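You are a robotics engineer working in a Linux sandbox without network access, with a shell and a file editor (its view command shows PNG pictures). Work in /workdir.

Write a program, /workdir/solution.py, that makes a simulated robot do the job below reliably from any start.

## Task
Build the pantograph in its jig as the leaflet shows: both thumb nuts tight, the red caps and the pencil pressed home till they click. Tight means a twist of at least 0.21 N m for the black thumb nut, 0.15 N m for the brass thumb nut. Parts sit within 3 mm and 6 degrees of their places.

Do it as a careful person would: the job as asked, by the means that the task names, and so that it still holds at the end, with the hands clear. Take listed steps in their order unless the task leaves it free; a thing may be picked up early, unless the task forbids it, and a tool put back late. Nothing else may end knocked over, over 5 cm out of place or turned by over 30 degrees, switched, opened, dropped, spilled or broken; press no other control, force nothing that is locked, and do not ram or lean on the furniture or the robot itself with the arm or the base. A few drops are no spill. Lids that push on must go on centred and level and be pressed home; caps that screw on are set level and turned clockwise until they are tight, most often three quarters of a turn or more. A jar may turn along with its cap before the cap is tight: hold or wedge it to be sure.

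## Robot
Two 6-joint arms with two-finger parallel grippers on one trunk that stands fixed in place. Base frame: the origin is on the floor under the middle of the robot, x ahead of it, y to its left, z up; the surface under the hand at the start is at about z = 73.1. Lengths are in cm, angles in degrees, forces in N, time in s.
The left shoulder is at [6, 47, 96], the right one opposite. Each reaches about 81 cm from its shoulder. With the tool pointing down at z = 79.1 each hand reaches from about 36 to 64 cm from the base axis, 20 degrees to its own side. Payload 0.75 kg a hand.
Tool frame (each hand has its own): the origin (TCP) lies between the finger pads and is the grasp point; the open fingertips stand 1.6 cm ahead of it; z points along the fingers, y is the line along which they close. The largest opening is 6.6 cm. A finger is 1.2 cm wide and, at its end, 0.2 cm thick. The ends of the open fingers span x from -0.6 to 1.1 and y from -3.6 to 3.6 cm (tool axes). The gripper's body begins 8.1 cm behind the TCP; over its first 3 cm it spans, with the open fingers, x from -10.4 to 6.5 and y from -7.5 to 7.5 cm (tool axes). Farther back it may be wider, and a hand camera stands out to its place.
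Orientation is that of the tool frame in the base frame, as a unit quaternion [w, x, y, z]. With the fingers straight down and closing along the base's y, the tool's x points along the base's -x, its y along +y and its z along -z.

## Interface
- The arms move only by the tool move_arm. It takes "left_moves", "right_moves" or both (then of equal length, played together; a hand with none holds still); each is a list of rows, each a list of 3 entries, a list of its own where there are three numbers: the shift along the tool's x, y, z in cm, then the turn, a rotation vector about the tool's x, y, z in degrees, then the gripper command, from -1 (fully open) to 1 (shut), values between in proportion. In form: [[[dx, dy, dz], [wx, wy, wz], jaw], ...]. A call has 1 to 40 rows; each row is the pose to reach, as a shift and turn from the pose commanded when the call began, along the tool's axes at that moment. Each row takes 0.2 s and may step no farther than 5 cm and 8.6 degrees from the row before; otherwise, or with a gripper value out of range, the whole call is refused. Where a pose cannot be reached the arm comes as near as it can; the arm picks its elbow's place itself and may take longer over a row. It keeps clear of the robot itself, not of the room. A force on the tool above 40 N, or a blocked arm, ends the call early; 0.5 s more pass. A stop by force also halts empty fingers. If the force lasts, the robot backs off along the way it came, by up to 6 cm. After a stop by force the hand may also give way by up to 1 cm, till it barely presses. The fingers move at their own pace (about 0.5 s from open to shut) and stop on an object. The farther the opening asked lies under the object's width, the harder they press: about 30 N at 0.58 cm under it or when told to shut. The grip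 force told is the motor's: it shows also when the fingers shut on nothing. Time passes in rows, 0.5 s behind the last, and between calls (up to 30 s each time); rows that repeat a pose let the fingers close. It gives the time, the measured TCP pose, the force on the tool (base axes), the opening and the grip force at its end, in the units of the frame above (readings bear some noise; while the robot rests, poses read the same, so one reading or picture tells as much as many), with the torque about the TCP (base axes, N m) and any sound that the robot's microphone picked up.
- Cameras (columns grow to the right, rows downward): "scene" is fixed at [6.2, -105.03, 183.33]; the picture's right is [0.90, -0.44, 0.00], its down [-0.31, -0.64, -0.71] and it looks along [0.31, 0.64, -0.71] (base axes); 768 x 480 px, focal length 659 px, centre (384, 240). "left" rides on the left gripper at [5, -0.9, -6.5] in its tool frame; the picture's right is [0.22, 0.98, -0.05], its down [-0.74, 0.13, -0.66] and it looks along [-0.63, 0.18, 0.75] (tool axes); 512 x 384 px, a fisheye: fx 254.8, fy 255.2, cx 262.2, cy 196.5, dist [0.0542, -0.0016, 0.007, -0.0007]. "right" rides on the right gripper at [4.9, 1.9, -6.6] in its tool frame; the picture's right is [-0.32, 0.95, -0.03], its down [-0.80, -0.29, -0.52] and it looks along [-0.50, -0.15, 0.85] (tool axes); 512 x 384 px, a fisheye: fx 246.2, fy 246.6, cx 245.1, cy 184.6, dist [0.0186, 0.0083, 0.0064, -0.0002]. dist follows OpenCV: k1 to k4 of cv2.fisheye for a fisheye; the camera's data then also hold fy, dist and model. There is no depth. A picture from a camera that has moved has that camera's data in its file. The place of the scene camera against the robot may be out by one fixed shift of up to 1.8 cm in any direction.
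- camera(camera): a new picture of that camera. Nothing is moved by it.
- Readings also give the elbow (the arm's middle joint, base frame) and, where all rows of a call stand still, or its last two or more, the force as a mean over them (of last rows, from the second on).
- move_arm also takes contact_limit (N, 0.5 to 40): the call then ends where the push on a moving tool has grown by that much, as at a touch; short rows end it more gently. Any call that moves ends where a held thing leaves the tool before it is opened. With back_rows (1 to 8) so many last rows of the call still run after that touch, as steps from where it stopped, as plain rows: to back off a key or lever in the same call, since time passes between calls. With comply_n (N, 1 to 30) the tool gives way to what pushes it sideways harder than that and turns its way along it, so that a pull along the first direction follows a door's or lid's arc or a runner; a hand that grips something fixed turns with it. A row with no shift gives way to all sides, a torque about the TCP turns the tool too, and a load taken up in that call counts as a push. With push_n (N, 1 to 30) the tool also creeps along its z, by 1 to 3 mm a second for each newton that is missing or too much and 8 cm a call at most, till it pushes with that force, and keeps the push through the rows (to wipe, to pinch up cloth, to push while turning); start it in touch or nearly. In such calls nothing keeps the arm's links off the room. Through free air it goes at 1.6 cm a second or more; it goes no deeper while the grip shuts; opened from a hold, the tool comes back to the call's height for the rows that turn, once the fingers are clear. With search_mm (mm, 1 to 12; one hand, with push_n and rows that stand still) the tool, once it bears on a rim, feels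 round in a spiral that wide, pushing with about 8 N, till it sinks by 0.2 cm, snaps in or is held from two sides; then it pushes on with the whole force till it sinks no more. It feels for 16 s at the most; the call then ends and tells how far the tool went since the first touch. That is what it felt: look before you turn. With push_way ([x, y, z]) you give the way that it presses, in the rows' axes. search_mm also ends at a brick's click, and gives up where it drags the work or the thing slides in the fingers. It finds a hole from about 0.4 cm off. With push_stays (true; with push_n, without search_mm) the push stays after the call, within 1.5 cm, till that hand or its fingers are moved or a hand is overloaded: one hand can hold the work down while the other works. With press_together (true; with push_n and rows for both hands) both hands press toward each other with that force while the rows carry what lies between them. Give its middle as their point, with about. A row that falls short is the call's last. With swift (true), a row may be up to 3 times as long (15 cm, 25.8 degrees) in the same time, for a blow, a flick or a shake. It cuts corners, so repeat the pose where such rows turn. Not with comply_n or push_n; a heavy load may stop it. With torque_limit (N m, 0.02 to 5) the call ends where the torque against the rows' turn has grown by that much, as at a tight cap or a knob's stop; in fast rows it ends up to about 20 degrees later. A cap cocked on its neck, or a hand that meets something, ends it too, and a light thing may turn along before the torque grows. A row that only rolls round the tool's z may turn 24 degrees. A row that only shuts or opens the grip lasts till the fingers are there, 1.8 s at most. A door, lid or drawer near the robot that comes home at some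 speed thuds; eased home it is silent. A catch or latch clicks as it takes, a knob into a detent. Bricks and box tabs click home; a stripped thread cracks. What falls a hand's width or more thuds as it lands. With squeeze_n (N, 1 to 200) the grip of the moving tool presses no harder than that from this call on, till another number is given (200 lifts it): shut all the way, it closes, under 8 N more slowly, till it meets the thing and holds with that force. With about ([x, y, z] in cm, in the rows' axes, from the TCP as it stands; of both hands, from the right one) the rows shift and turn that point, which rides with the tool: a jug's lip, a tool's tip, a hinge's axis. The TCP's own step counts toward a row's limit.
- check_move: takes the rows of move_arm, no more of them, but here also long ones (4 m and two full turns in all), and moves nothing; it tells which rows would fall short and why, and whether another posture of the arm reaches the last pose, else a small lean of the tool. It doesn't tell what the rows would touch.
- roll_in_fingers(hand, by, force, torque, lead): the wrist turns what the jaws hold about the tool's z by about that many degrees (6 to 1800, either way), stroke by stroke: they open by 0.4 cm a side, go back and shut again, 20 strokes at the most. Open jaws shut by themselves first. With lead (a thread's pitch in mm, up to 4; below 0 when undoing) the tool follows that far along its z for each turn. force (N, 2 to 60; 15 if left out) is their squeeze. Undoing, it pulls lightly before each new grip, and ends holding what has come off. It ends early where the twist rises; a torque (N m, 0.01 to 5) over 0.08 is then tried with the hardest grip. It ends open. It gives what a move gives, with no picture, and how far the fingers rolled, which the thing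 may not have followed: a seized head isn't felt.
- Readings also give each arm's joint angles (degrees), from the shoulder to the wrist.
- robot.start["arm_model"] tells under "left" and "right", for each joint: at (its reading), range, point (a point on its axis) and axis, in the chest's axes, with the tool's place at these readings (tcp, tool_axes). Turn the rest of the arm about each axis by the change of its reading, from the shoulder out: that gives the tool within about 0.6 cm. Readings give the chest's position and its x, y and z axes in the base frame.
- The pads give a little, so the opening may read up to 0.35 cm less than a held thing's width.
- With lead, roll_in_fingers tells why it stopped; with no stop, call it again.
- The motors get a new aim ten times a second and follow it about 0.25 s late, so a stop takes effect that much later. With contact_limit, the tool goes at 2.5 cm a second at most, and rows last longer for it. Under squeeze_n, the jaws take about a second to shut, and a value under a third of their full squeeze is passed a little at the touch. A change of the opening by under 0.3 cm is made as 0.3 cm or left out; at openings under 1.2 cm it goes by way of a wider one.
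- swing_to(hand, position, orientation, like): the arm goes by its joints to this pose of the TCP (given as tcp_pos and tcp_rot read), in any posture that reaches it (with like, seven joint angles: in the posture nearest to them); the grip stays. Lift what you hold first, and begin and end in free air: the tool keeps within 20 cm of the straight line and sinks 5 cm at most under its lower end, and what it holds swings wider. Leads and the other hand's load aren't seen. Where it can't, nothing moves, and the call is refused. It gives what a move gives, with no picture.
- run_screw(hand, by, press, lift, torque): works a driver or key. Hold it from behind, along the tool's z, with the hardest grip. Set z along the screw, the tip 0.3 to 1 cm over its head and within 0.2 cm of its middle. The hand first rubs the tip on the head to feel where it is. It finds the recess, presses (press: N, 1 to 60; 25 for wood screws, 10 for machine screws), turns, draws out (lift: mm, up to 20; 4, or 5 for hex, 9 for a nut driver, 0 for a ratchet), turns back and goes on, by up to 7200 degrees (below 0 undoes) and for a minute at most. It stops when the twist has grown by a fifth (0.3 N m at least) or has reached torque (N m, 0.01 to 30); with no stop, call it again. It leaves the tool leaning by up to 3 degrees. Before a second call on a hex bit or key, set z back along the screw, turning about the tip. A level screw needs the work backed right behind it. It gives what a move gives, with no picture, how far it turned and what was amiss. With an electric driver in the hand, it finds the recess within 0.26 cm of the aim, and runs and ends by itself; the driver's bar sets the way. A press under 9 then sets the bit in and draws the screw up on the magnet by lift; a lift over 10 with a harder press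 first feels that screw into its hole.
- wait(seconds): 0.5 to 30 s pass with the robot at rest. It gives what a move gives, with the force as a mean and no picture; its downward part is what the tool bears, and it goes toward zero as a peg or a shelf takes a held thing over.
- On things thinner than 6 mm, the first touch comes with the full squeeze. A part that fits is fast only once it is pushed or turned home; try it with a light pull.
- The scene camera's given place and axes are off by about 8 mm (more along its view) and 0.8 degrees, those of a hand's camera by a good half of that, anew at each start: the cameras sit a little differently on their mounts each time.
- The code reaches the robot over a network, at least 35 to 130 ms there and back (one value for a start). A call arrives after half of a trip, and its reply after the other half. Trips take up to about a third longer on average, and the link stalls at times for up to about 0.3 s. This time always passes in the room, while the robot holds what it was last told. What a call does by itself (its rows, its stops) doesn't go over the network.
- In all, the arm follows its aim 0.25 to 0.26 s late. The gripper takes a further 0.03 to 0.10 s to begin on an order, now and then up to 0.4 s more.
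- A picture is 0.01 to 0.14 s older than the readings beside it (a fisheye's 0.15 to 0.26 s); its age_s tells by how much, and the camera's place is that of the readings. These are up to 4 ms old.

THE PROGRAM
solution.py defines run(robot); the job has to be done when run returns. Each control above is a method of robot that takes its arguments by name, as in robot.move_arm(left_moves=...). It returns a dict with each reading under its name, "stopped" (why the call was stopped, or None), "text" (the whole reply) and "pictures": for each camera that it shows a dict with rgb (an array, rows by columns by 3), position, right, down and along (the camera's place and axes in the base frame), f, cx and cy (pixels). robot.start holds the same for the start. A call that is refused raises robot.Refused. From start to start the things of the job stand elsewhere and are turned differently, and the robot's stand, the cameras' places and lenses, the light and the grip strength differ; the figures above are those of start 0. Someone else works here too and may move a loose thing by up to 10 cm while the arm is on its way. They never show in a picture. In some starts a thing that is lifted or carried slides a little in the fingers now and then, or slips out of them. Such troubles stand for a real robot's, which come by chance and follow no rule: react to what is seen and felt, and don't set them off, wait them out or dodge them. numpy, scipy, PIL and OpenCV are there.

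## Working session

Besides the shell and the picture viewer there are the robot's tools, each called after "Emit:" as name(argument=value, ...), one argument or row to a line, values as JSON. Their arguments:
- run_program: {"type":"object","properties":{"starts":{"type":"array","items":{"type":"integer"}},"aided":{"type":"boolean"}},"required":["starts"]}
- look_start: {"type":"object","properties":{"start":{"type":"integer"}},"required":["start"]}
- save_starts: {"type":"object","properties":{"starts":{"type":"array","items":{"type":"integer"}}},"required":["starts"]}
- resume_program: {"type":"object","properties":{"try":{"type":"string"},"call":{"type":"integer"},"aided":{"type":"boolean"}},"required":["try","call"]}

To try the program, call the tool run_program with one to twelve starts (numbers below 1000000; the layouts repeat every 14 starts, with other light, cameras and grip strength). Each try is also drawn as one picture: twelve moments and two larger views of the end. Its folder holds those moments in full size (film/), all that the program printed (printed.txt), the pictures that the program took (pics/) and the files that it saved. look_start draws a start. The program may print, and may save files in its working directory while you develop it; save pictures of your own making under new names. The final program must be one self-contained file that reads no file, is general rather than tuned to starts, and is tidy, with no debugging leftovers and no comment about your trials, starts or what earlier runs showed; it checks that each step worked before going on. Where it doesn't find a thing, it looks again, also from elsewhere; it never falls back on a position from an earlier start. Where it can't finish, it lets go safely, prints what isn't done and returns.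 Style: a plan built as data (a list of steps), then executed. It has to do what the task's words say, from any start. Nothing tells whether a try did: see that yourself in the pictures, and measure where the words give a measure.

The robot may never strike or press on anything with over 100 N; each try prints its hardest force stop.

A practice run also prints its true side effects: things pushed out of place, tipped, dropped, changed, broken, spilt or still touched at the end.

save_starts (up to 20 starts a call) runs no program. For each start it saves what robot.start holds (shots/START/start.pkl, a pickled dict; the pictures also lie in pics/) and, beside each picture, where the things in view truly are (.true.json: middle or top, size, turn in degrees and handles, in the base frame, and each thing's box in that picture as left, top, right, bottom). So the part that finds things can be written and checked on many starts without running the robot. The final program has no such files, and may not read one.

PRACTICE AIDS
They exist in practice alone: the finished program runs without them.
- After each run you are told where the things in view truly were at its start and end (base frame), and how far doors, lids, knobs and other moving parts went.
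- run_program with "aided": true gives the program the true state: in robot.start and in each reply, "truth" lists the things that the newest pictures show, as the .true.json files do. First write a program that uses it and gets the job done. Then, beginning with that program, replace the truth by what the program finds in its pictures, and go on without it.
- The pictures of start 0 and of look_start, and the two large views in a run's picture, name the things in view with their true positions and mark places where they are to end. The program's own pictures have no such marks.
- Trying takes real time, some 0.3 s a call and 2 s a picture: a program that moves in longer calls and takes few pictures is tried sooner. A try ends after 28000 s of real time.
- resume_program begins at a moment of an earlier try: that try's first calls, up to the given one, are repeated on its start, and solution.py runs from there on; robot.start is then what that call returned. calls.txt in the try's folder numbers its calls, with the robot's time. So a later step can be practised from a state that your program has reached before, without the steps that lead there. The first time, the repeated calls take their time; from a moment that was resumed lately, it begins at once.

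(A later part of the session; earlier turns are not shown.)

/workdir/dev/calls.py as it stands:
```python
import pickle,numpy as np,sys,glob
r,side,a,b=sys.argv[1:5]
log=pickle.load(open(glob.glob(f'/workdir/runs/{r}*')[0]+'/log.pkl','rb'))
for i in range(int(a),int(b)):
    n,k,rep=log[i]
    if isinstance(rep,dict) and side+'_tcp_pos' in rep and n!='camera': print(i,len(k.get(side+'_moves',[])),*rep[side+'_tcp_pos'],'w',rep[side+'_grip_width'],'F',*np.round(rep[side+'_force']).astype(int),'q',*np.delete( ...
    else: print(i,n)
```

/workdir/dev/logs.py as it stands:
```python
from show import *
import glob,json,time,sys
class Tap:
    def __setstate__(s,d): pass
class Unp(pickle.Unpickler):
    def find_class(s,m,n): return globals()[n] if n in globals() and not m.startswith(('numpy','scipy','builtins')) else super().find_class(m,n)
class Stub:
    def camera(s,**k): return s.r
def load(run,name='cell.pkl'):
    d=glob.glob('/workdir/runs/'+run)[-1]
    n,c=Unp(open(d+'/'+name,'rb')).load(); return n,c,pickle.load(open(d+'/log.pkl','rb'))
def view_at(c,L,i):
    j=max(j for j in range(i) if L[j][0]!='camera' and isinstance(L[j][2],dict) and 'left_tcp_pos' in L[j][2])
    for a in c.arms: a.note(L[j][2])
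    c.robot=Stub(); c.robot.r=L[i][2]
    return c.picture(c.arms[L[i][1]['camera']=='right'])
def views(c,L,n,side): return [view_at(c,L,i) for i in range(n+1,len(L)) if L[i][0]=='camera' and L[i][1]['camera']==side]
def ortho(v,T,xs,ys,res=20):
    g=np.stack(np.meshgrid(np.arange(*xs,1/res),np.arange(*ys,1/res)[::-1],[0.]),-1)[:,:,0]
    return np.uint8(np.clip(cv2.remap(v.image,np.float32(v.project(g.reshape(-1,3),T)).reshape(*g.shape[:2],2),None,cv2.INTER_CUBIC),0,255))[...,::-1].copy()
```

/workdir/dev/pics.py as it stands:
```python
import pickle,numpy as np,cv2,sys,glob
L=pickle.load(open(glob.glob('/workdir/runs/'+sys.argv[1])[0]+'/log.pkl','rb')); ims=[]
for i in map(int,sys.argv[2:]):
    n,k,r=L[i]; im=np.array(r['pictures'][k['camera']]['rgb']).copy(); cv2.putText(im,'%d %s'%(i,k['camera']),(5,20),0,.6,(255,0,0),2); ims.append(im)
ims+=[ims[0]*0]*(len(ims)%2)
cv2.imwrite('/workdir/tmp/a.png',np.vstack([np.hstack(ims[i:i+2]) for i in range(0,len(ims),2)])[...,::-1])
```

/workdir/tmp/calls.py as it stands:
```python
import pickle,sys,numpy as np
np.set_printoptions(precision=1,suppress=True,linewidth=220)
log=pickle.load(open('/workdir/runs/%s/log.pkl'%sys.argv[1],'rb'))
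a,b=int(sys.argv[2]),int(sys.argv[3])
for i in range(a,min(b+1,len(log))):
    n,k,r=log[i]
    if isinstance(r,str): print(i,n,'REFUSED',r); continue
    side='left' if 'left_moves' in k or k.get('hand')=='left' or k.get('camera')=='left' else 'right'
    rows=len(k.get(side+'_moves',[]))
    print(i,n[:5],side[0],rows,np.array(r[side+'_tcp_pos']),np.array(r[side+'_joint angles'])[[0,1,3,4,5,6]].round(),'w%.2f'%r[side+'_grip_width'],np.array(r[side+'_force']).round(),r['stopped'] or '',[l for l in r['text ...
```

View /workdir/runs/071_start85/film.png

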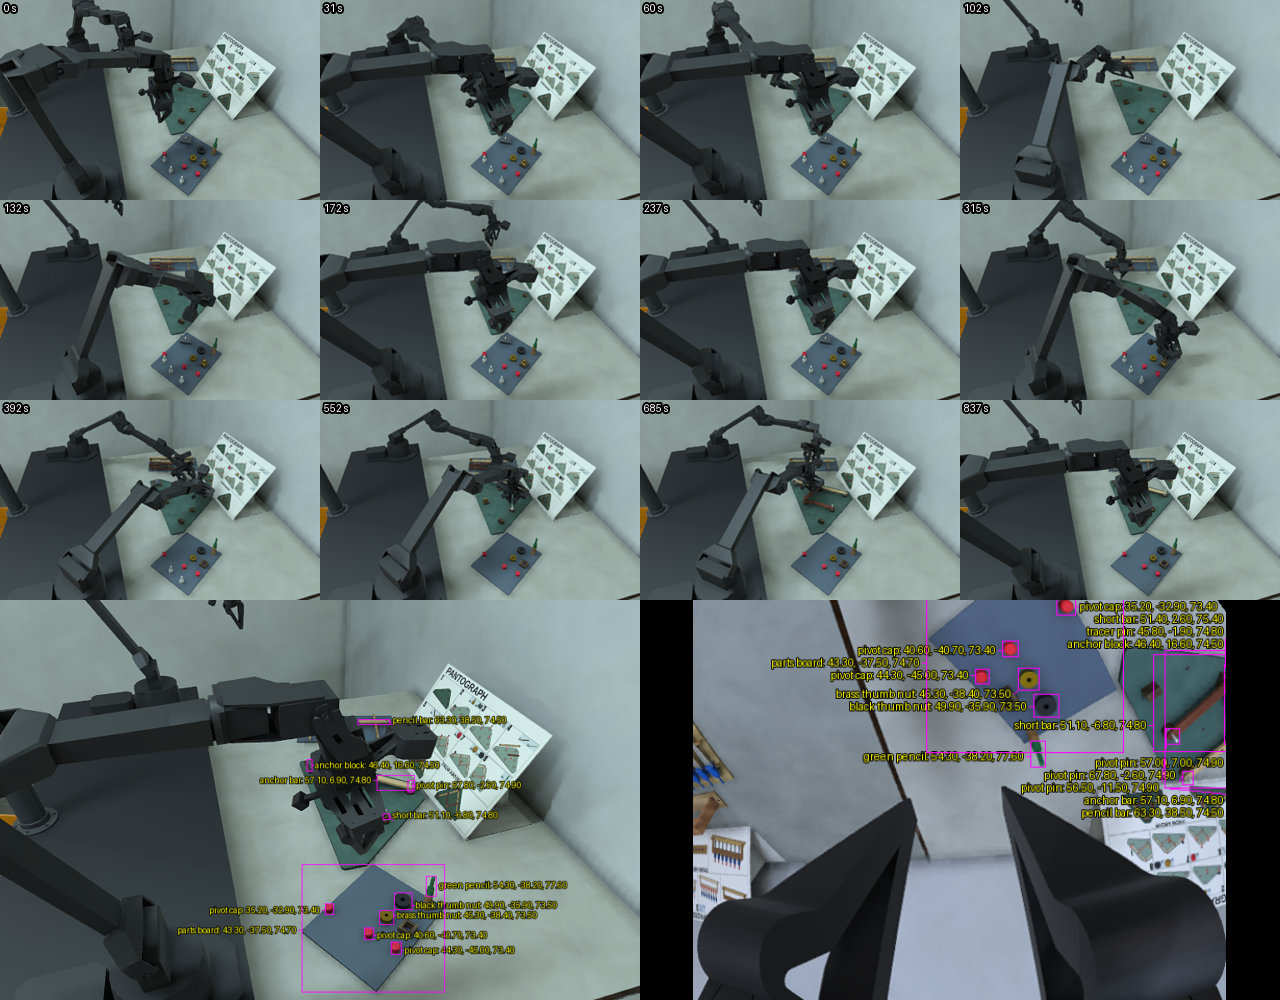

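```bash
cd /workdir && sed -i "s/^    rows=len/    if n=='camera': print(i,'camera',k['camera']); continue\n    rows=len/" tmp/calls.py && python3 tmp/calls.py 071_start85 313 327; python3 dev/sn.py 071_start85 "pencil bar"; cat runs/071_start89/printed.txt; grep -n "pencil \['pencil'\]" runs/071_start89/trace.txt; sed -n '/red cap .\x27apex/,/red cap .\x27left/p' runs/071_start89/trace.txt | cut -c1-160;  sed -n '/ pencil .\x27pencil/,$p' runs/071_start89/trace.txt | cut -c1-160
```

```text
313 move_ l 18 [63.6 38.4 77.5] [ 8. 60. 45.  2. 73. -9.] w3.18 [-6. -0.  3.]  
314 camera left
315 move_ l 5 [63.7 38.5 75.8] [ 8. 60. 49.  2. 68. -9.] w3.18 [12. -2. -1.]  
316 move_ l 2 [63.7 38.5 75.2] [ 8. 60. 50.  2. 66. -9.] w3.18 [12. -2. -1.]  
317 move_ l 2 [63.6 38.5 75.2] [ 8. 60. 51.  2. 66. -9.] w1.95 [13. -2.  0.]  
318 move_ l 4 [63.6 38.6 76.5] [ 8. 60. 48.  2. 70. -9.] w1.95 [-10.   2.  -2.]  
319 move_ r 33 [50.8  3.1 80.2] [50. 63. 38. -6. 54. 13.] w3.18 [4. 5. 0.] stopped in row 1 (left hand): the held thing left the tool; the commanded pose is now the measured one 
320 move_ l 3 [64.2 38.5 82.5] [ 8. 55. 46.  2. 75. -8.] w0.00 [-4.  1. -4.]  
321 swing l 0 [64.2 38.6 82.5] [ 8. 55. 46.  2. 75. -8.] w0.00 [12. -1. -1.]  
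322 move_ r 4 [51.   3.6 86.8] [50. 58. 36. -6. 58. 13.] w3.18 [-1. -2. -5.]  
323 swing r 0 [50.9  3.5 86.8] [50. 58. 36. -6. 59. 13.] w3.18 [-2. -2. -1.]  
324 move_ r 30 [ 34.8 -46.7 106.6] [  1. -25. 115.  -1.  72.   0.] w3.18 [7. 1. 4.]  
325 move_ l 40 [33.4  0.5 75.3] [ 58.  52.  67.   5.  60. -32.] w0.00 [ 1. -1.  3.]  
326 move_ l 2 [33.4  0.5 75.3] [ 58.  52.  67.   5.  60. -32.] w0.00 [ 2. -0.  3.]  
327 camera left
41 n314 grasp  0.90 | 42 n327 in_hand NO  0.09 | 43 n327 in_hand NO  0.08 | 44 n336 grasp NO  0.06
   TROUBLE ['anchor'] the anchor block slipped from the fingers
   TROUBLE ['apex', 'pencil'] the pencil bar slipped from the fingers
   TROUBLE ['pencil'] the pencil is not where it was
   TROUBLE ['pencil'] the pencil does not sit as it should
   TROUBLE ['pencil'] the pencil does not sit as it should
   TROUBLE ['pencil'] the pencil is nowhere to be seen
   TROUBLE ['pencil'] the pencil is nowhere to be seen
   TROUBLE ['pencil'] the pencil is nowhere to be seen
   TROUBLE ['pencil'] the pencil is nowhere to be seen
   TROUBLE ['pencil'] the pencil is nowhere to be seen
Stopped: the pencil is nowhere to be seen
238:981 pencil ['pencil']
408 red cap ['apex']
  picked right w 1.48/1.60 m 0.82 lean 50 [-0.02 0.18 1.08] [0.06 0.14 0.99]
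  picked right w 1.52/1.60 m 0.76 lean 65 [0.1 0.24 0.99] [0.07 0.16 1.04]
  over 0.80 0.48 [-0.01 -0.07 1.05] [37. 70. 42. 2. 4. -3.] [0.18 -0.22 1.3] [-1.1 -0.2 0.2] [-15. 3. 4.]
  over 0.80 0.58 [-0.01 -0.06 1.04] [37. 70. 43. 2. 4. -1.] [-0.09 -0.04 0.73] [-0.3 -0.2 -0.1] [-9. -0. 0.]
  over 0.79 0.49 [-0. -0.09 1.02] [37. 70. 42. 9. 5. -9.] [0.05 0.12 1.09] [0. -0.1 0.3] [2. -1. -2.]
  over 0.79 0.47 [0. -0.11 1.03] [37. 70. 42. 7. 5. -6.] [0.02 0.04 1.03] [0.3 0.1 -0.1] [6. -3. -2.]
  seated True 0.80 82 [0. -0.05 -0.01 1.09 -1.07 1.62]
  picked right w 0.62/0.71 m 0.58 lean 64 [0.08 0.77 6.59] [0.12 0.78 6.45]
  prod [32.1 66.1 39.5 65.9 21.1 -73.4] [-0.08 -0.07 0.2 0.95 -1.19 -0.25] 0.72 0.75
  landed [0.05 -0.19 -0.01] [-0.5 -3.6 -0.3] [9. -1. -2.]
  F5 0.0 0.0 [0. -0.2 -0.02] [5. -1. 4.]
  F10 -0.1 0.1 [-0.11 -0.3 -0.12] [3. 0. 12.]
  [486] move_arm: None ['heard: snap']
  F14 1.6 0.3 [-0.1 -0.25 -0.23] [1. -1. 15.]
  seated True 0.82 81 [0.02 -0.06 0.02 0.46 -1.3 -1.21]
498 red cap ['left']
981 pencil ['pencil']
  TROUBLE ['pencil'] the pencil is not where it was
  picked right w 1.16/1.29 m 0.70 lean 90 [-0.15 -0.01 4.93] [-0.34 0. 4.77]
  picked right w 1.14/1.29 m 0.68 lean 50 [-0.26 0.02 4.63] [-0.26 0. 4.55]
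  grip [-0.22 -0.02 -0.06 -0.05 -0.95 0.34] m 0.58 [16. 52.1 64.5 47.9 90.8 -117.3] 0
  settled [-0.07 -0.03 0.22] [1.3 4.5 -0.2] [8. -2. -1.]
  pecked [-0.17 0.03 -0.37] [1.1 3.8 0.] [9. -4. -2.]
  pecked [-0.04 -0.04 -0.47] [0.9 3.2 0.2] [4. -1. -0.]
  lower [-0.08 -0.07 0.64] [0.5 2.3 0.2] [7. -2. -2.]
  lower [-0.06 -0.07 0.36] [0.8 1.4 -0.1] [8. -3. 6.]
  lower [0.01 -0.03 0.34] [0.5 0.8 -0.2] [6. -4. 5.]
  lower [0.05 -0.02 0.35] [0.2 0.3 -0.2] [5. -3. 6.]
  lower [0.07 0.03 0.31] [0.1 -0.5 0.1] [4. -3. 7.]
  seated False 0.12 259 [0. 0. 0.1 0. 0. 0.]
  TROUBLE ['pencil'] the pencil does not sit as it should
  seated False 0.17 254 [0. 0. 0.1 0. 0. 0.]
  picked right w 1.16/1.29 m 0.65 lean 59 [-0.36 -0. 4.61] [-0.3 0. 4.6]
  grip [0.08 -0.05 0.28 0.29 4.55 0.64] m 0.51 [14. 56.1 61.9 53.7 95.1 60.7] 0
  grip [0. 0. 0. 0. 0. 0.] m 0.48 [17.1 61.7 46.5 46.3 105.6 57.6] 0 in_hand failed
  grip [-0.06 -0.01 -0.03 0.24 -0.74 -0.18] m 0.52 [16.6 62.1 47. 46.1 106. 57.7] 0
  settled [-0.15 -0.01 0.2] [0.8 2.6 0.] [10. -3. -2.]
  pecked [0.07 -0.07 -0.02] [0.5 1.7 0.] [9. -3. -1.]
  pecked [0.05 -0.05 -0.46] [0.4 1.3 0.1] [9. -2. -1.]
  lower [0.13 -0.06 0.9] [0.1 0.5 0.] [10. -5. 1.]
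  lower [0.03 -0. 0.68] [0.6 -0. -0.2] [10. -6. 7.]
  lower [0.09 0.03 0.66] [0.5 -0.6 -0.4] [-2. -1. 7.]
  lower [0.11 0.07 0.68] [0.5 -1.4 -0.3] [4. -3. 7.]
  lower [0.1 0.07 0.69] [0.4 -2. -0.2] [4. -3. 7.]
  [1085] move_arm: None ['heard: thud']
  seated False 0.14 272 [0. 0. 0.1 0. 0. 0.]
  TROUBLE ['pencil'] the pencil does not sit as it should
  seated False 0.16 255 [0. 0. 0.1 0. 0. 0.]
  TROUBLE ['pencil'] the pencil is nowhere to be seen
  seated False 0.08 231 [0. 0. 0.1 0. 0. 0.]
  TROUBLE ['pencil'] the pencil is nowhere to be seen
  seated False 0.13 261 [0. 0. 0.1 0. 0. 0.]
  TROUBLE ['pencil'] the pencil is nowhere to be seen
  seated False 0.14 219 [0. 0. 0.1 0. 0. 0.]
  TROUBLE ['pencil'] the pencil is nowhere to be seen
  seated False 0.18 209 [0. 0. 0.1 0. 0. 0.]
  TROUBLE ['pencil'] the pencil is nowhere to be seen
Stopped: the pencil is nowhere to be seen
Not done: pencil at pencil
cpu 260 calls 1242
```

View /workdir/runs/071_start89/film.png

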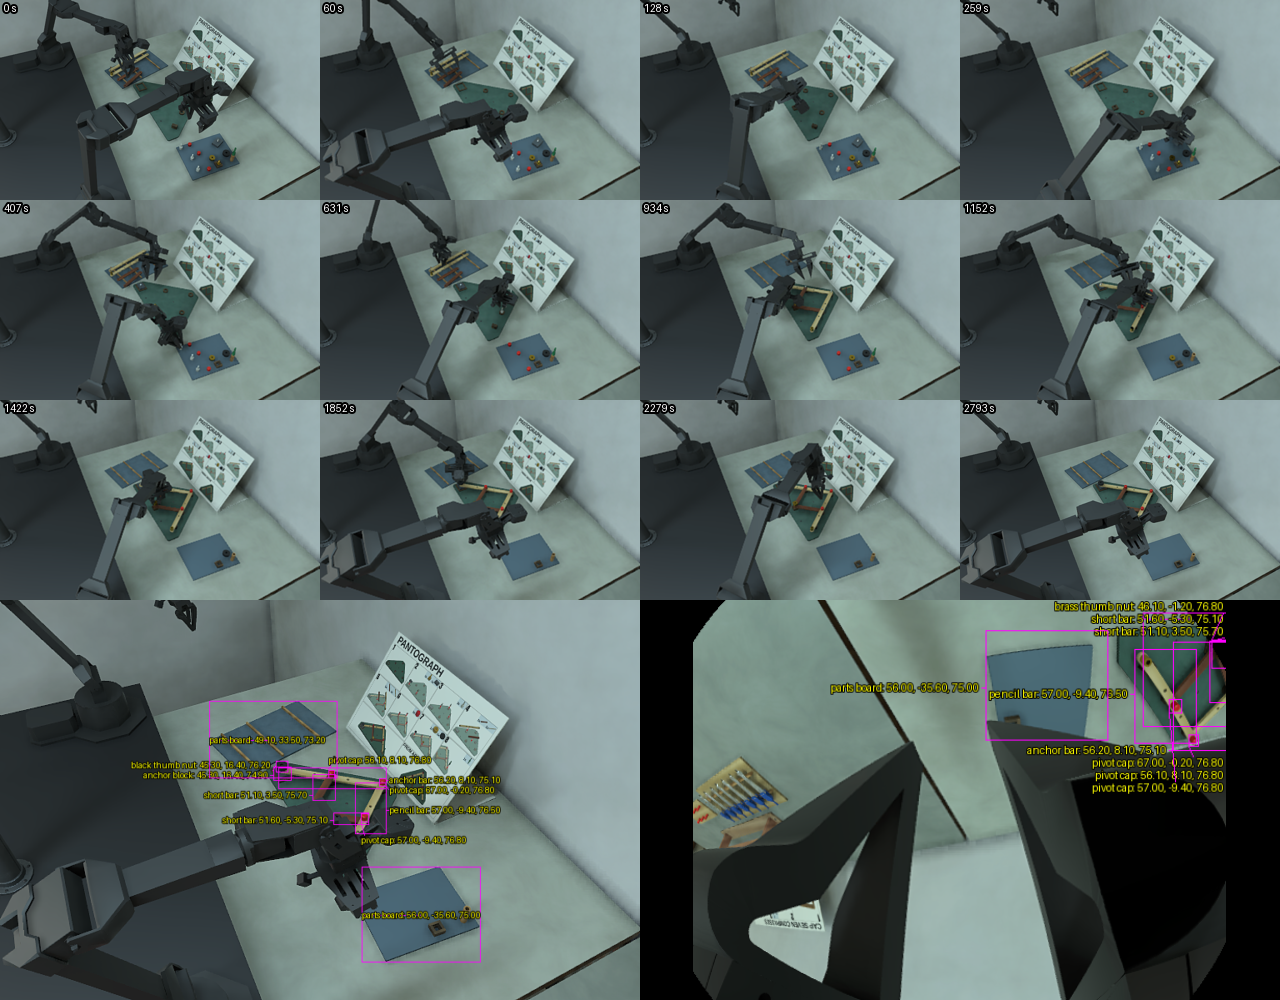

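```bash
cd /workdir/dev && for s in 89 81 87; do python3 sn.py 071_start$s pencil; sed -n '/ pencil .\x27pencil/,$p' ../runs/071_start$s/trace.txt | cut -c1-160 | head -$([ $s = 89 ] && echo 0 || echo 32); done
```

```text
73 n469 grasp  0.58 | 74 n480 in_hand  0.74 | 75 n480 in_hand  0.74 | 77 n490 in_hand  0.80 | 78 n490 in_hand  0.80 | 100 n993 grasp NO  0.04 | 101 n1003 grasp  0.70 | 102 n1010 in_hand  0.59 | 103 n1010 in_hand  0.64 | 104 n1018 grasp  0.68 | 105 n1027 in_hand  0.60 | 106 n1027 in_hand  0.54 | 107 n1039 inspect NO  0.07 | 108 n1041 inspect NO  0.12 | 109 n1047 inspect NO  0.17 | 110 n1058 grasp  0.65 | 111 n1067 in_hand NO  0.50 | 112 n1067 in_hand  0.57 | 113 n1070 in_hand NO  0.50 | 114 n1070 in_hand NO  0.48 | 115 n1074 in_hand  0.53 | 116 n1074 in_hand  0.54 | 117 n1087 inspect NO  0.11 | 118 n1089 inspect NO  0.14 | 119 n1095 inspect NO  0.16 | 120 n1127 inspect NO  0.08 | 121 n1157 inspect NO  0.13 | 122 n1187 inspect NO  0.14 | 123 n1217 inspect NO  0.18
97 n889 grasp  0.77 | 98 n898 in_hand  0.57 | 99 n898 in_hand  0.57 | 100 n907 inspect  0.64 | 101 n909 grasp  0.74 | 102 n930 inspect  0.75 | 103 n936 inspect  0.62
886 pencil ['pencil']
  picked right w 0.59/0.68 m 0.77 lean 0 [0.01 -0. 5.66] [0. -0. 5.72]
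  grip [0.03 0.03 -0.02 0.13 0.36 0.08] m 0.56 [33.7 30.9 83.6 -0.2 69.3 -0.1] 0
  settled [-0.09 0.04 0.26] [0.1 2.7 0.1] [7. 0. -0.]
  pecked [-0.1 -0.07 0.01] [-0.1 2.4 0.2] [5. -1. 1.]
  pecked [-0.07 0.04 -0.49] [0.1 1.9 0.] [7. 0. 1.]
  lower [-0.03 -0.04 0.63] [-0.2 1.1 0.1] [6. 0. 1.]
  lower [0.03 -0.01 0.07] [0. 0.2 0.2] [5. 1. -1.]
  seated True 0.64 164 [-0.05 -0.08 0.02 0.03 -0.14 0.37]
  picked right w 0.59/0.68 m 0.74 lean 0 [-0.01 0.01 5.61] [0. 0. 5.72]
  touch left [-41.5 57.3 54.6 -0. 36.4 -0.] [0.11 -0.02 -0.]
  [922] move_arm: None ['heard: snap']
  F5 0.0 0.0 [-0.09 -0. -0.13] [5. -0. 2.]
  seated True 0.75 80 [-0.01 0.04 0.21 0.04 -0.46 0.45]
  TROUBLE ['pencil'] the pencil does not sit as it should
  seated True 0.62 200 [0.05 0.05 -0.02 -0.01 -0.18 -0.17]
936 end
The pantograph is built.
cpu 120 calls 938
85 n743 grasp  0.75 | 86 n754 in_hand  0.65 | 87 n754 in_hand  0.65 | 88 n764 inspect  0.67 | 89 n767 grasp  0.73 | 90 n795 inspect  0.70 | 91 n801 inspect  0.66
740 pencil ['pencil']
  picked right w 0.60/0.70 m 0.75 lean 30 [0.38 0.12 5.93] [0.41 0.13 5.95]
  grip [-0.03 -0. 0.05 0.45 -0.28 0.24] m 0.64 [39.4 30.4 88.6 -0.3 38.5 0.2] 0
  settled [-0.14 0.03 0.27] [0.2 4.9 -0.1] [-4. 0. -2.]
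  pecked [-0.14 -0. -0.17] [0.2 4.1 -0.1] [7. 0. -0.]
  pecked [-0.11 -0.04 -0.48] [0.1 3.5 -0.] [8. 0. -0.]
  lower [-0.03 0.11 0.64] [0. 1.8 0.4] [7. 0. -0.]
  lower [0.08 -0.05 0.] [-0.2 -0.1 -0.2] [8. 0. -0.]
  seated True 0.67 170 [-0.11 -0. 0.03 0.13 -0.03 0.01]
  picked right w 0.60/0.70 m 0.73 lean 0 [0.01 0.01 5.78] [0. -0. 5.83]
  touch left [-34.2 54.7 55.2 0.2 59.5 0.] [0.07 0.02 -0.06]
  F5 0.0 0.0 [-0.08 -0.03 -0.04] [10. -0. 8.]
  F10 1.2 0.0 [-0.07 -0.03 -0.06] [-4. 1. 11.]
  F14 2.3 0.0 [-0.06 -0.04 -0.07] [6. -1. 16.]
  F18 3.1 0.1 [-0.16 -0.01 -0.35] [1. 1. 17.]
  [786] move_arm: None ['heard: snap']
  F22 5.5 0.1 [-0.16 -0.05 -0.71] [-1. -0. 18.]
  seated True 0.70 82 [0.09 0.03 0.22 -0.25 -0.75 0.13]
  TROUBLE ['pencil'] the pencil does not sit as it should
  seated True 0.66 224 [0.09 0.08 0. 0. 0.22 -0.29]
801 end
The pantograph is built.
cpu 64 calls 803
```

```bash
cd /workdir/dev && K=2 W=420 C=4 python3 sn.py 071_start89 104 105 112 116 && grep -n "pencil" ../src/20_solids.py
```

```text
135:            "apex": (21.496, 0), "right": (10.748, -9.018), "pencil": (0, -18.036)}
226:POINTED = {"pencil": .48, "tracer pin": .05}
247:        "pencil bar": (plank + [("brass", lathe((.78, BAR), (.78, 2.07), at=(PITCH, 0)))],
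254:        "pencil": ([("green", lathe((.365, 1.), (.365, 8.77))), ("green", lathe((.66, 4.1), (.66, 5.55))),
257:        "pencil stand": ([("tube", lathe((.76, 0), (.76, 4.6)))], [], ROUND, []),
```

View /workdir/tmp/m.png

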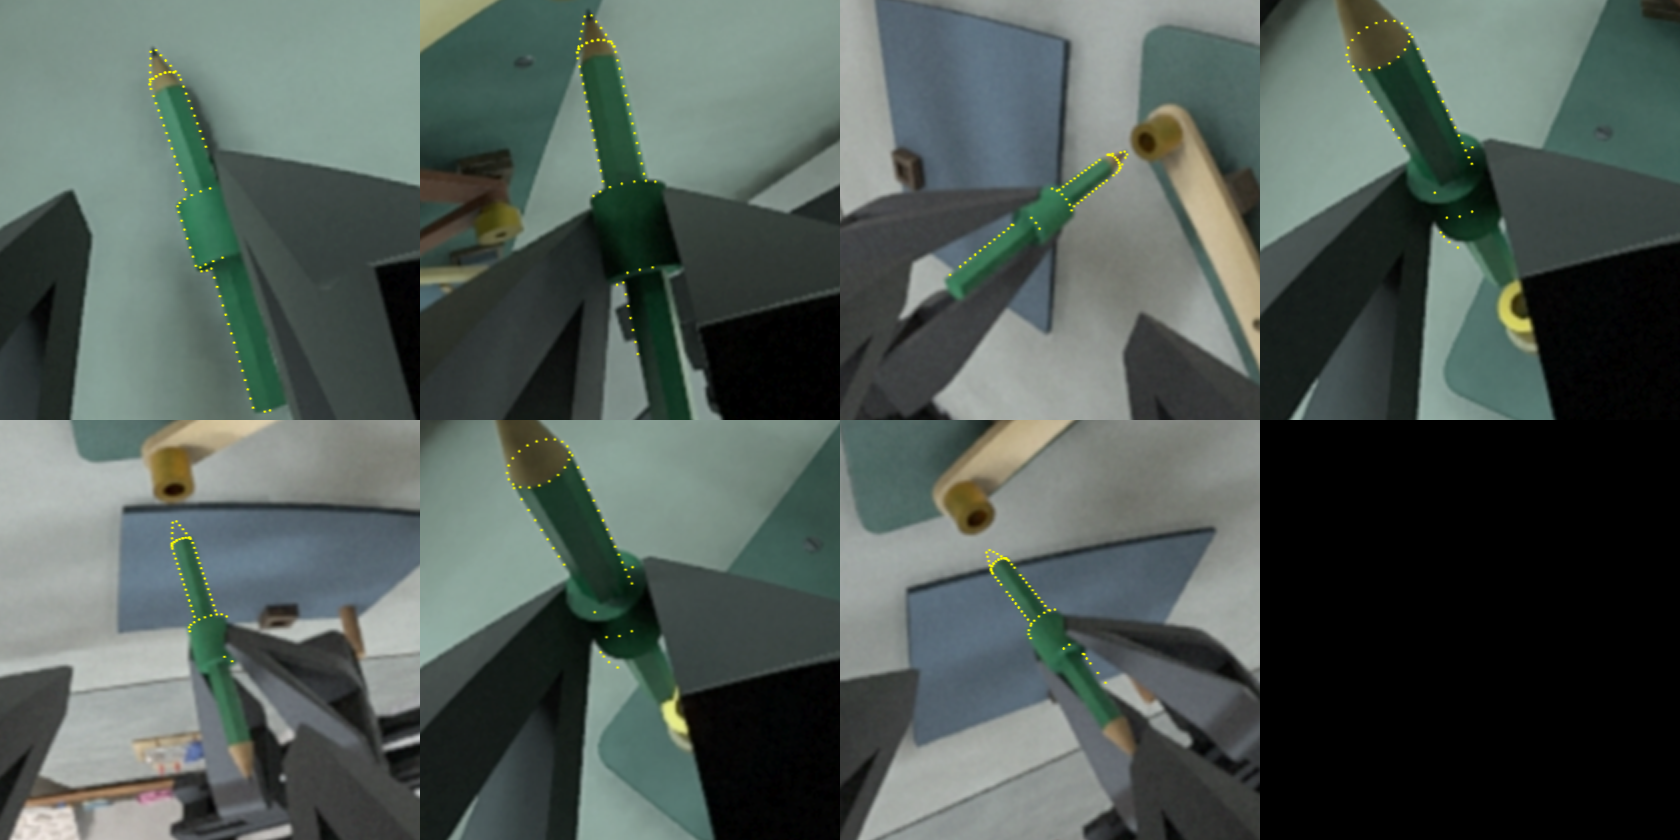

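```bash
cd /workdir && python3 tmp/calls.py 071_start89 1023 1058; python3 dev/pics.py 071_start89 1038 1039 1041 1043; sed -n 130,262p src/20_solids.py
```

```text
1023 move_ r 28 [ 48.1 -19.4  84.8] [  16.   52.   65.   50.   91. -116.] w1.14 [2. 1. 3.]  
1024 swing l 0 [ 33.5  47.4 106.2] [  0. -25. 115.  -1.  76.  -0.] w4.45 [ 5. -1.  3.]  
1025 move_ l 32 [ 44.9 -13.7  88.9] [55. 58. 39. 12. 40. 37.] w4.45 [ 2. -2.  3.]  
1026 camera right
1027 camera left
1028 move_ r 4 [ 48.1 -19.5  83.8] [  16.   52.   66.   49.   89. -118.] w1.14 [ 8.  2. -1.]  
1029 move_ r 4 [ 47.9 -19.5  83.2] [  16.   52.   67.   49.   88. -119.] w1.14 [10.  2. -2.]  
1030 move_ r 3 [ 48.  -19.5  83.1] [  16.   52.   68.   49.   87. -120.] w1.14 [ 3.  2. -0.]  
1031 move_ r 5 [ 47.9 -19.6  82.4] [  16.   52.   69.   49.   86. -121.] w1.14 [ 7.  2. -2.]  
1032 move_ r 5 [ 47.8 -19.7  82.1] [  15.   52.   70.   50.   85. -123.] w1.14 [8. 2. 6.]  
1033 move_ r 4 [ 47.8 -19.7  82.1] [  16.   52.   71.   50.   84. -124.] w1.14 [7. 0. 5.]  
1034 move_ r 3 [ 47.8 -19.7  82.1] [  16.   51.   71.   50.   83. -124.] w1.14 [6. 0. 6.]  
1035 move_ r 3 [ 47.7 -19.6  82. ] [  16.   51.   72.   50.   83. -125.] w1.14 [ 5. -0.  7.]  
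1036 move_ r 2 [ 47.8 -19.7  81.9] [  16.   51.   72.   50.   82. -125.] w2.44 [4. 2. 1.]  
1037 move_ r 7 [ 47.8 -19.8  84.3] [  16.   51.   67.   49.   89. -118.] w2.44 [-6. -1. -1.]  
1038 camera left
1039 camera right
1040 move_ r 32 [ 43.  -22.9  84.5] [ 24.  17. 121.  60.  24. -55.] w2.44 [2. 1. 4.]  
1041 camera right
1042 move_ r 12 [ 43.8 -24.3  84.6] [ 20.  18. 116.  50.  34. -84.] w2.44 [ 1. -0.  3.]  
1043 camera right
1044 move_ r 14 [ 48.2 -27.2  83.9] [   8.   40.   86.   46.   75. -106.] w2.44 [-8. -1.  2.]  
1045 camera right
1046 move_ r 13 [ 48.2 -23.3  91.4] [ 25.  38.  62.  10.  93. -62.] w2.44 [-2. -1.  2.]  
1047 camera right
1048 move_ l 30 [ 33.6  47.5 106.2] [  0. -24. 115.  -1.  76.  -1.] w4.45 [ 7. -0.  3.]  
1049 move_ r 11 [ 43.8 -21.4  90.2] [ 37.  26.  84.  -7.  73. -48.] w2.44 [2. 1. 3.]  
1050 camera right
1051 move_ r 18 [ 42.8 -11.3  87.3] [ 49.  52.  44. -12. 101.  59.] w2.44 [2. 2. 3.]  
1052 camera right
1053 move_ r 16 [ 50.8 -15.4  91.1] [ 30.  55.  31.  16. 103.  97.] w2.44 [ 6.  3. -2.]  
1054 camera right
1055 move_ r 33 [ 33.3 -19.   86.5] [ 62.  16. 116. -44.  53.  42.] w2.44 [0. 2. 3.]  
1056 camera right
1057 move_ r 26 [ 41.8 -18.3  77.4] [  30.   48.   76.   20.   75. -131.] w2.44 [-9. -5.  2.]  
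1058 camera right

# The jig's frame has its origin on the plate under the tracer and x towards the apex.
# Sizes are those of a kit whose long bars measure 30 cm; each kit's scale is measured.
PITCH = 14.03
STATIONS = {"tracer": (0, 0), "anchor": (0, 18.036), "left": (10.748, 9.018),
            "apex": (21.496, 0), "right": (10.748, -9.018), "pencil": (0, -18.036)}
PLATE, BOARD, RAIL, BAR, DECK = .84, .64, 1.45, .615, 1.42


def make_jig(scale):
    outline = [(-3.61, -21.08), (2.11, -21.08), (24.51, -3.12), (24.51, 3.12), (3.1, 22.17),
               (-3.61, 22.17)]
    frame = np.append(STATIONS["anchor"], 0)
    rest = apply(pose((2.79, -15.68, 0)) @ turn(2, 40), box(.715, 1.335, (0, 2.09)))
    pivots = [STATIONS[name] for name in ("left", "apex", "right")]
    fittings = [box(1.39, 1.39, (0, 1.195)), box(2.335, 2.95, (0, .62)) + frame, rest]
    fittings += [lathe((1.395, 0), (1.395, .845), at=at) for at in pivots]
    rims = [oblong(.78, .78, 1.195), oblong(1.73, 2.36, .62) + frame]
    rims += [ring(.752, .845, at) for at in pivots]
    plate = np.array([(x, y, z) for x, y in outline for z in (-PLATE, 0)])
    return Solid([("plate", plate)] + [("wood", piece) for piece in fittings],
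                 [("wood", rim) for rim in rims], scale)


# A place to hold a part: the point between the pads, the width there, the bearings of the tool's x
# in the part's frame, and how far the fingertips may reach past the point, with the cost of each depth.
Hold = namedtuple("Hold", "point width bearings depths")
PITCHES = np.r_[-180:-30:15, -30:70:5, 70:110:10, 120:180:15]
FINGERTIP = np.array([.3, 0, 1.58])
ROUND = 24


class Part(Solid):
    """A solid that is handled: its symmetry about z, the ways it can lie, and its grasps."""

    def __init__(self, pieces, holes, symmetry, holds, scale):
        super().__init__(pieces, holes, scale)
        self.symmetry, self.spins = symmetry, turn(2, np.arange(symmetry) * 360 / symmetry)
        self.stances = self.find_stances()
        self.rank[self.lengthy] *= 3     # a bar's ends and holes tell more than its long sides
        if holds:
            self.find_grasps(holds, scale)

    def find_grasps(self, holds, scale):
        """Tool poses in the part's frame at which the shut fingers touch it only where they should."""
        point, width, angle, depth, pitch, cost = map(np.array, zip(*(
            (hold.point, hold.width * scale, angle, depth, pitch, cost) for hold in holds
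            for angle in hold.bearings for depth, cost in hold.depths.items() for pitch in PITCHES)))
        grasps = (pose(point * scale) @ turn(2, angle) @ turn(1, 180 - pitch)
                  @ pose(np.outer(depth * scale, Z) - FINGERTIP))
        finger = grasps @ pose(np.outer(width / 2 + .15, Y))
        fits = FINGER.distance(apply(inv(finger), self.cloud)).min(1) > .1
        fits &= self.distance(apply(finger, FINGER.corners)).min(1) > .1
        fits &= PALM.distance(apply(inv(grasps), self.cloud)).min(1) > 2
        self.grasps, self.widths, self.costs = grasps[fits], width[fits], cost[fits]

    def find_stances(self):
        """Its poses at rest on the level z = 0, the upright one first."""
        downs, stances = [-Z], [np.eye(4)]
        planes = np.unique(ConvexHull(self.corners).equations.round(4), axis=0)
        for down, level in zip(planes[:, :3], planes[:, 3]):
            height = -(down @ self.balance + level)
            face = self.corners[self.corners @ down + level > -.005]
            stands = (planes @ np.append(self.balance + height * down, 1)).max() < .002
            known = (apply(self.spins, down) @ np.array(downs).T).max() > .98
            if stands and not known and length(np.ptp(face, axis=0)) > .6 * height:
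                T = turn(1, np.degrees(np.arccos(-down[2]))) @ turn(2, -bearing(down))
                stances.append(pose(-apply(T, self.middle) * (1, 1, 0) - level * Z) @ T)
                downs.append(down)
        return stances

    def headings(self, stance, step):
        """The stance, turned about the vertical in all ways that differ."""
        period = 360 / self.symmetry if abs(stance[2, 2]) > .999 else 360
        return turn(2, np.arange(0, 1 if period < 20 else period, step)) @ stance


def bar(colour, half, holes, offsets):
    ends = [lathe((.985, 0), (.985, BAR), at=(x, 0), sides=18) for x in (-half, half)]
    rims = [(colour, ring(radius, BAR, (x, 0))) for x, radius in holes]
    holds = [Hold((x, 0, BAR / 2), 1.97, (0, 180), {depth: cost + x * x / 6})
             for x in offsets for depth, cost in ((.55, 0), (.12, 1.5), (-.12, 3))]
    return [(colour, np.vstack(ends))], rims, 2 if half < PITCH else 1, holds


def nut(colour, radius, hub, bore):
    return ([(colour, lathe((radius, .48), (radius, 1.56))), (colour, lathe((hub, 0), (hub, .48)))],
            [(colour, ring(bore, 1.56)), (colour, ring(bore, 0)[::-1])],
            ROUND, [axial(1.02, 2 * radius, {.55: 0, .25: 1.5})])


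def axial(z, width, depths, bearings=(0,)):
    return Hold((0, 0, z), width, bearings, depths)


# The parts that stand upright only in their stands, and how high they sit in them.
POINTED = {"pencil": .48, "tracer pin": .05}


def make_parts(scale):
    """The parts, each with its origin under its middle as it stands upright."""
    inner = [(x, .355) for x in (-PITCH / 3, 0, PITCH / 3)]
    plank, rims, _, holds = bar("pale wood", PITCH, inner + [(-PITCH, .355)], range(-6, 10, 3))
    shapes = {
        "anchor block": ([("grey", box(2.275, 1.66, (0, 1.4))),
                          ("steel", lathe((.355, 1.4), (.355, 2.92), (.25, 3.04)))], [], 2,
                         [axial(2.5, .71, {.65: 9, .3: 10}, range(0, 180, 30)),
                          axial(1.3, 3.32, {.45: 0}), axial(1.3, 4.55, {.45: .5}, (90,))]),
        "tracer pin": ([("brass", box(.69, .69, (.66, 1.4))), ("black", lathe((.05, 0), (.26, .66))),
                        ("brass", lathe((.22, 1.4), (.22, 2.6))),
                        ("brass", lathe((.295, 2.6), (.295, 3.43), (.23, 3.51)))], [], 4,
                       [axial(2.7, .58, {.9: 0, .4: 1.5}, range(0, 90, 15))]),
        "pivot pin": ([("white", lathe((.72, 0), (.72, 1.36))),
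                       ("white", lathe((.3, 1.36), (.3, 3.48), (.15, 3.675)))], [], ROUND,
                      [axial(2.6, .6, {.9: 0, .4: 1.5}), axial(3.2, .6, {.4: 2.5, .2: 5})]),
        "anchor bar": bar("pale wood", PITCH, inner + [(-PITCH, .45), (PITCH, .355)], range(-6, 7, 3)),
        "short bar": bar("red wood", PITCH / 2, [(-PITCH / 2, .365), (PITCH / 2, .365)], (-3, 0, 3)),
        "pencil bar": (plank + [("brass", lathe((.78, BAR), (.78, 2.07), at=(PITCH, 0)))],
                       rims + [("brass", ring(.415, 2.07, (PITCH, 0)))], 1, holds),
        "red cap": ([("red", lathe((.82, 0), (.82, 1.32), (.63, 1.49)))], [("red", ring(.33, 0)[::-1])],
                    ROUND, [axial(.95, 1.64, {.6: 0}), axial(.7, 1.64, {.4: 1}),
                            axial(1.15, 1.64, {.2: 3, 0: 7, -.2: 12})]),
        "brass thumb nut": nut("brass", 1.27, .6, .315),
        "black thumb nut": nut("black", 1.62, .75, .415),
        "pencil": ([("green", lathe((.365, 1.), (.365, 8.77))), ("green", lathe((.66, 4.1), (.66, 5.55))),
                    ("pale wood", lathe((.04, 0), (.36, 1.)))], [], ROUND,
                   [axial(7., .73, {.9: 0}), axial(7.8, .73, {.6: 3}), axial(4.9, 1.32, {.35: 2})]),
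        "pencil stand": ([("tube", lathe((.76, 0), (.76, 4.6)))], [], ROUND, []),
        "tracer stand": ([("wood", box(1.395, 1.395, (0, 1.17)))], [], 4, []),
    }
    return {name: Part(*shape, scale) for name, shape in shapes.items()}
```

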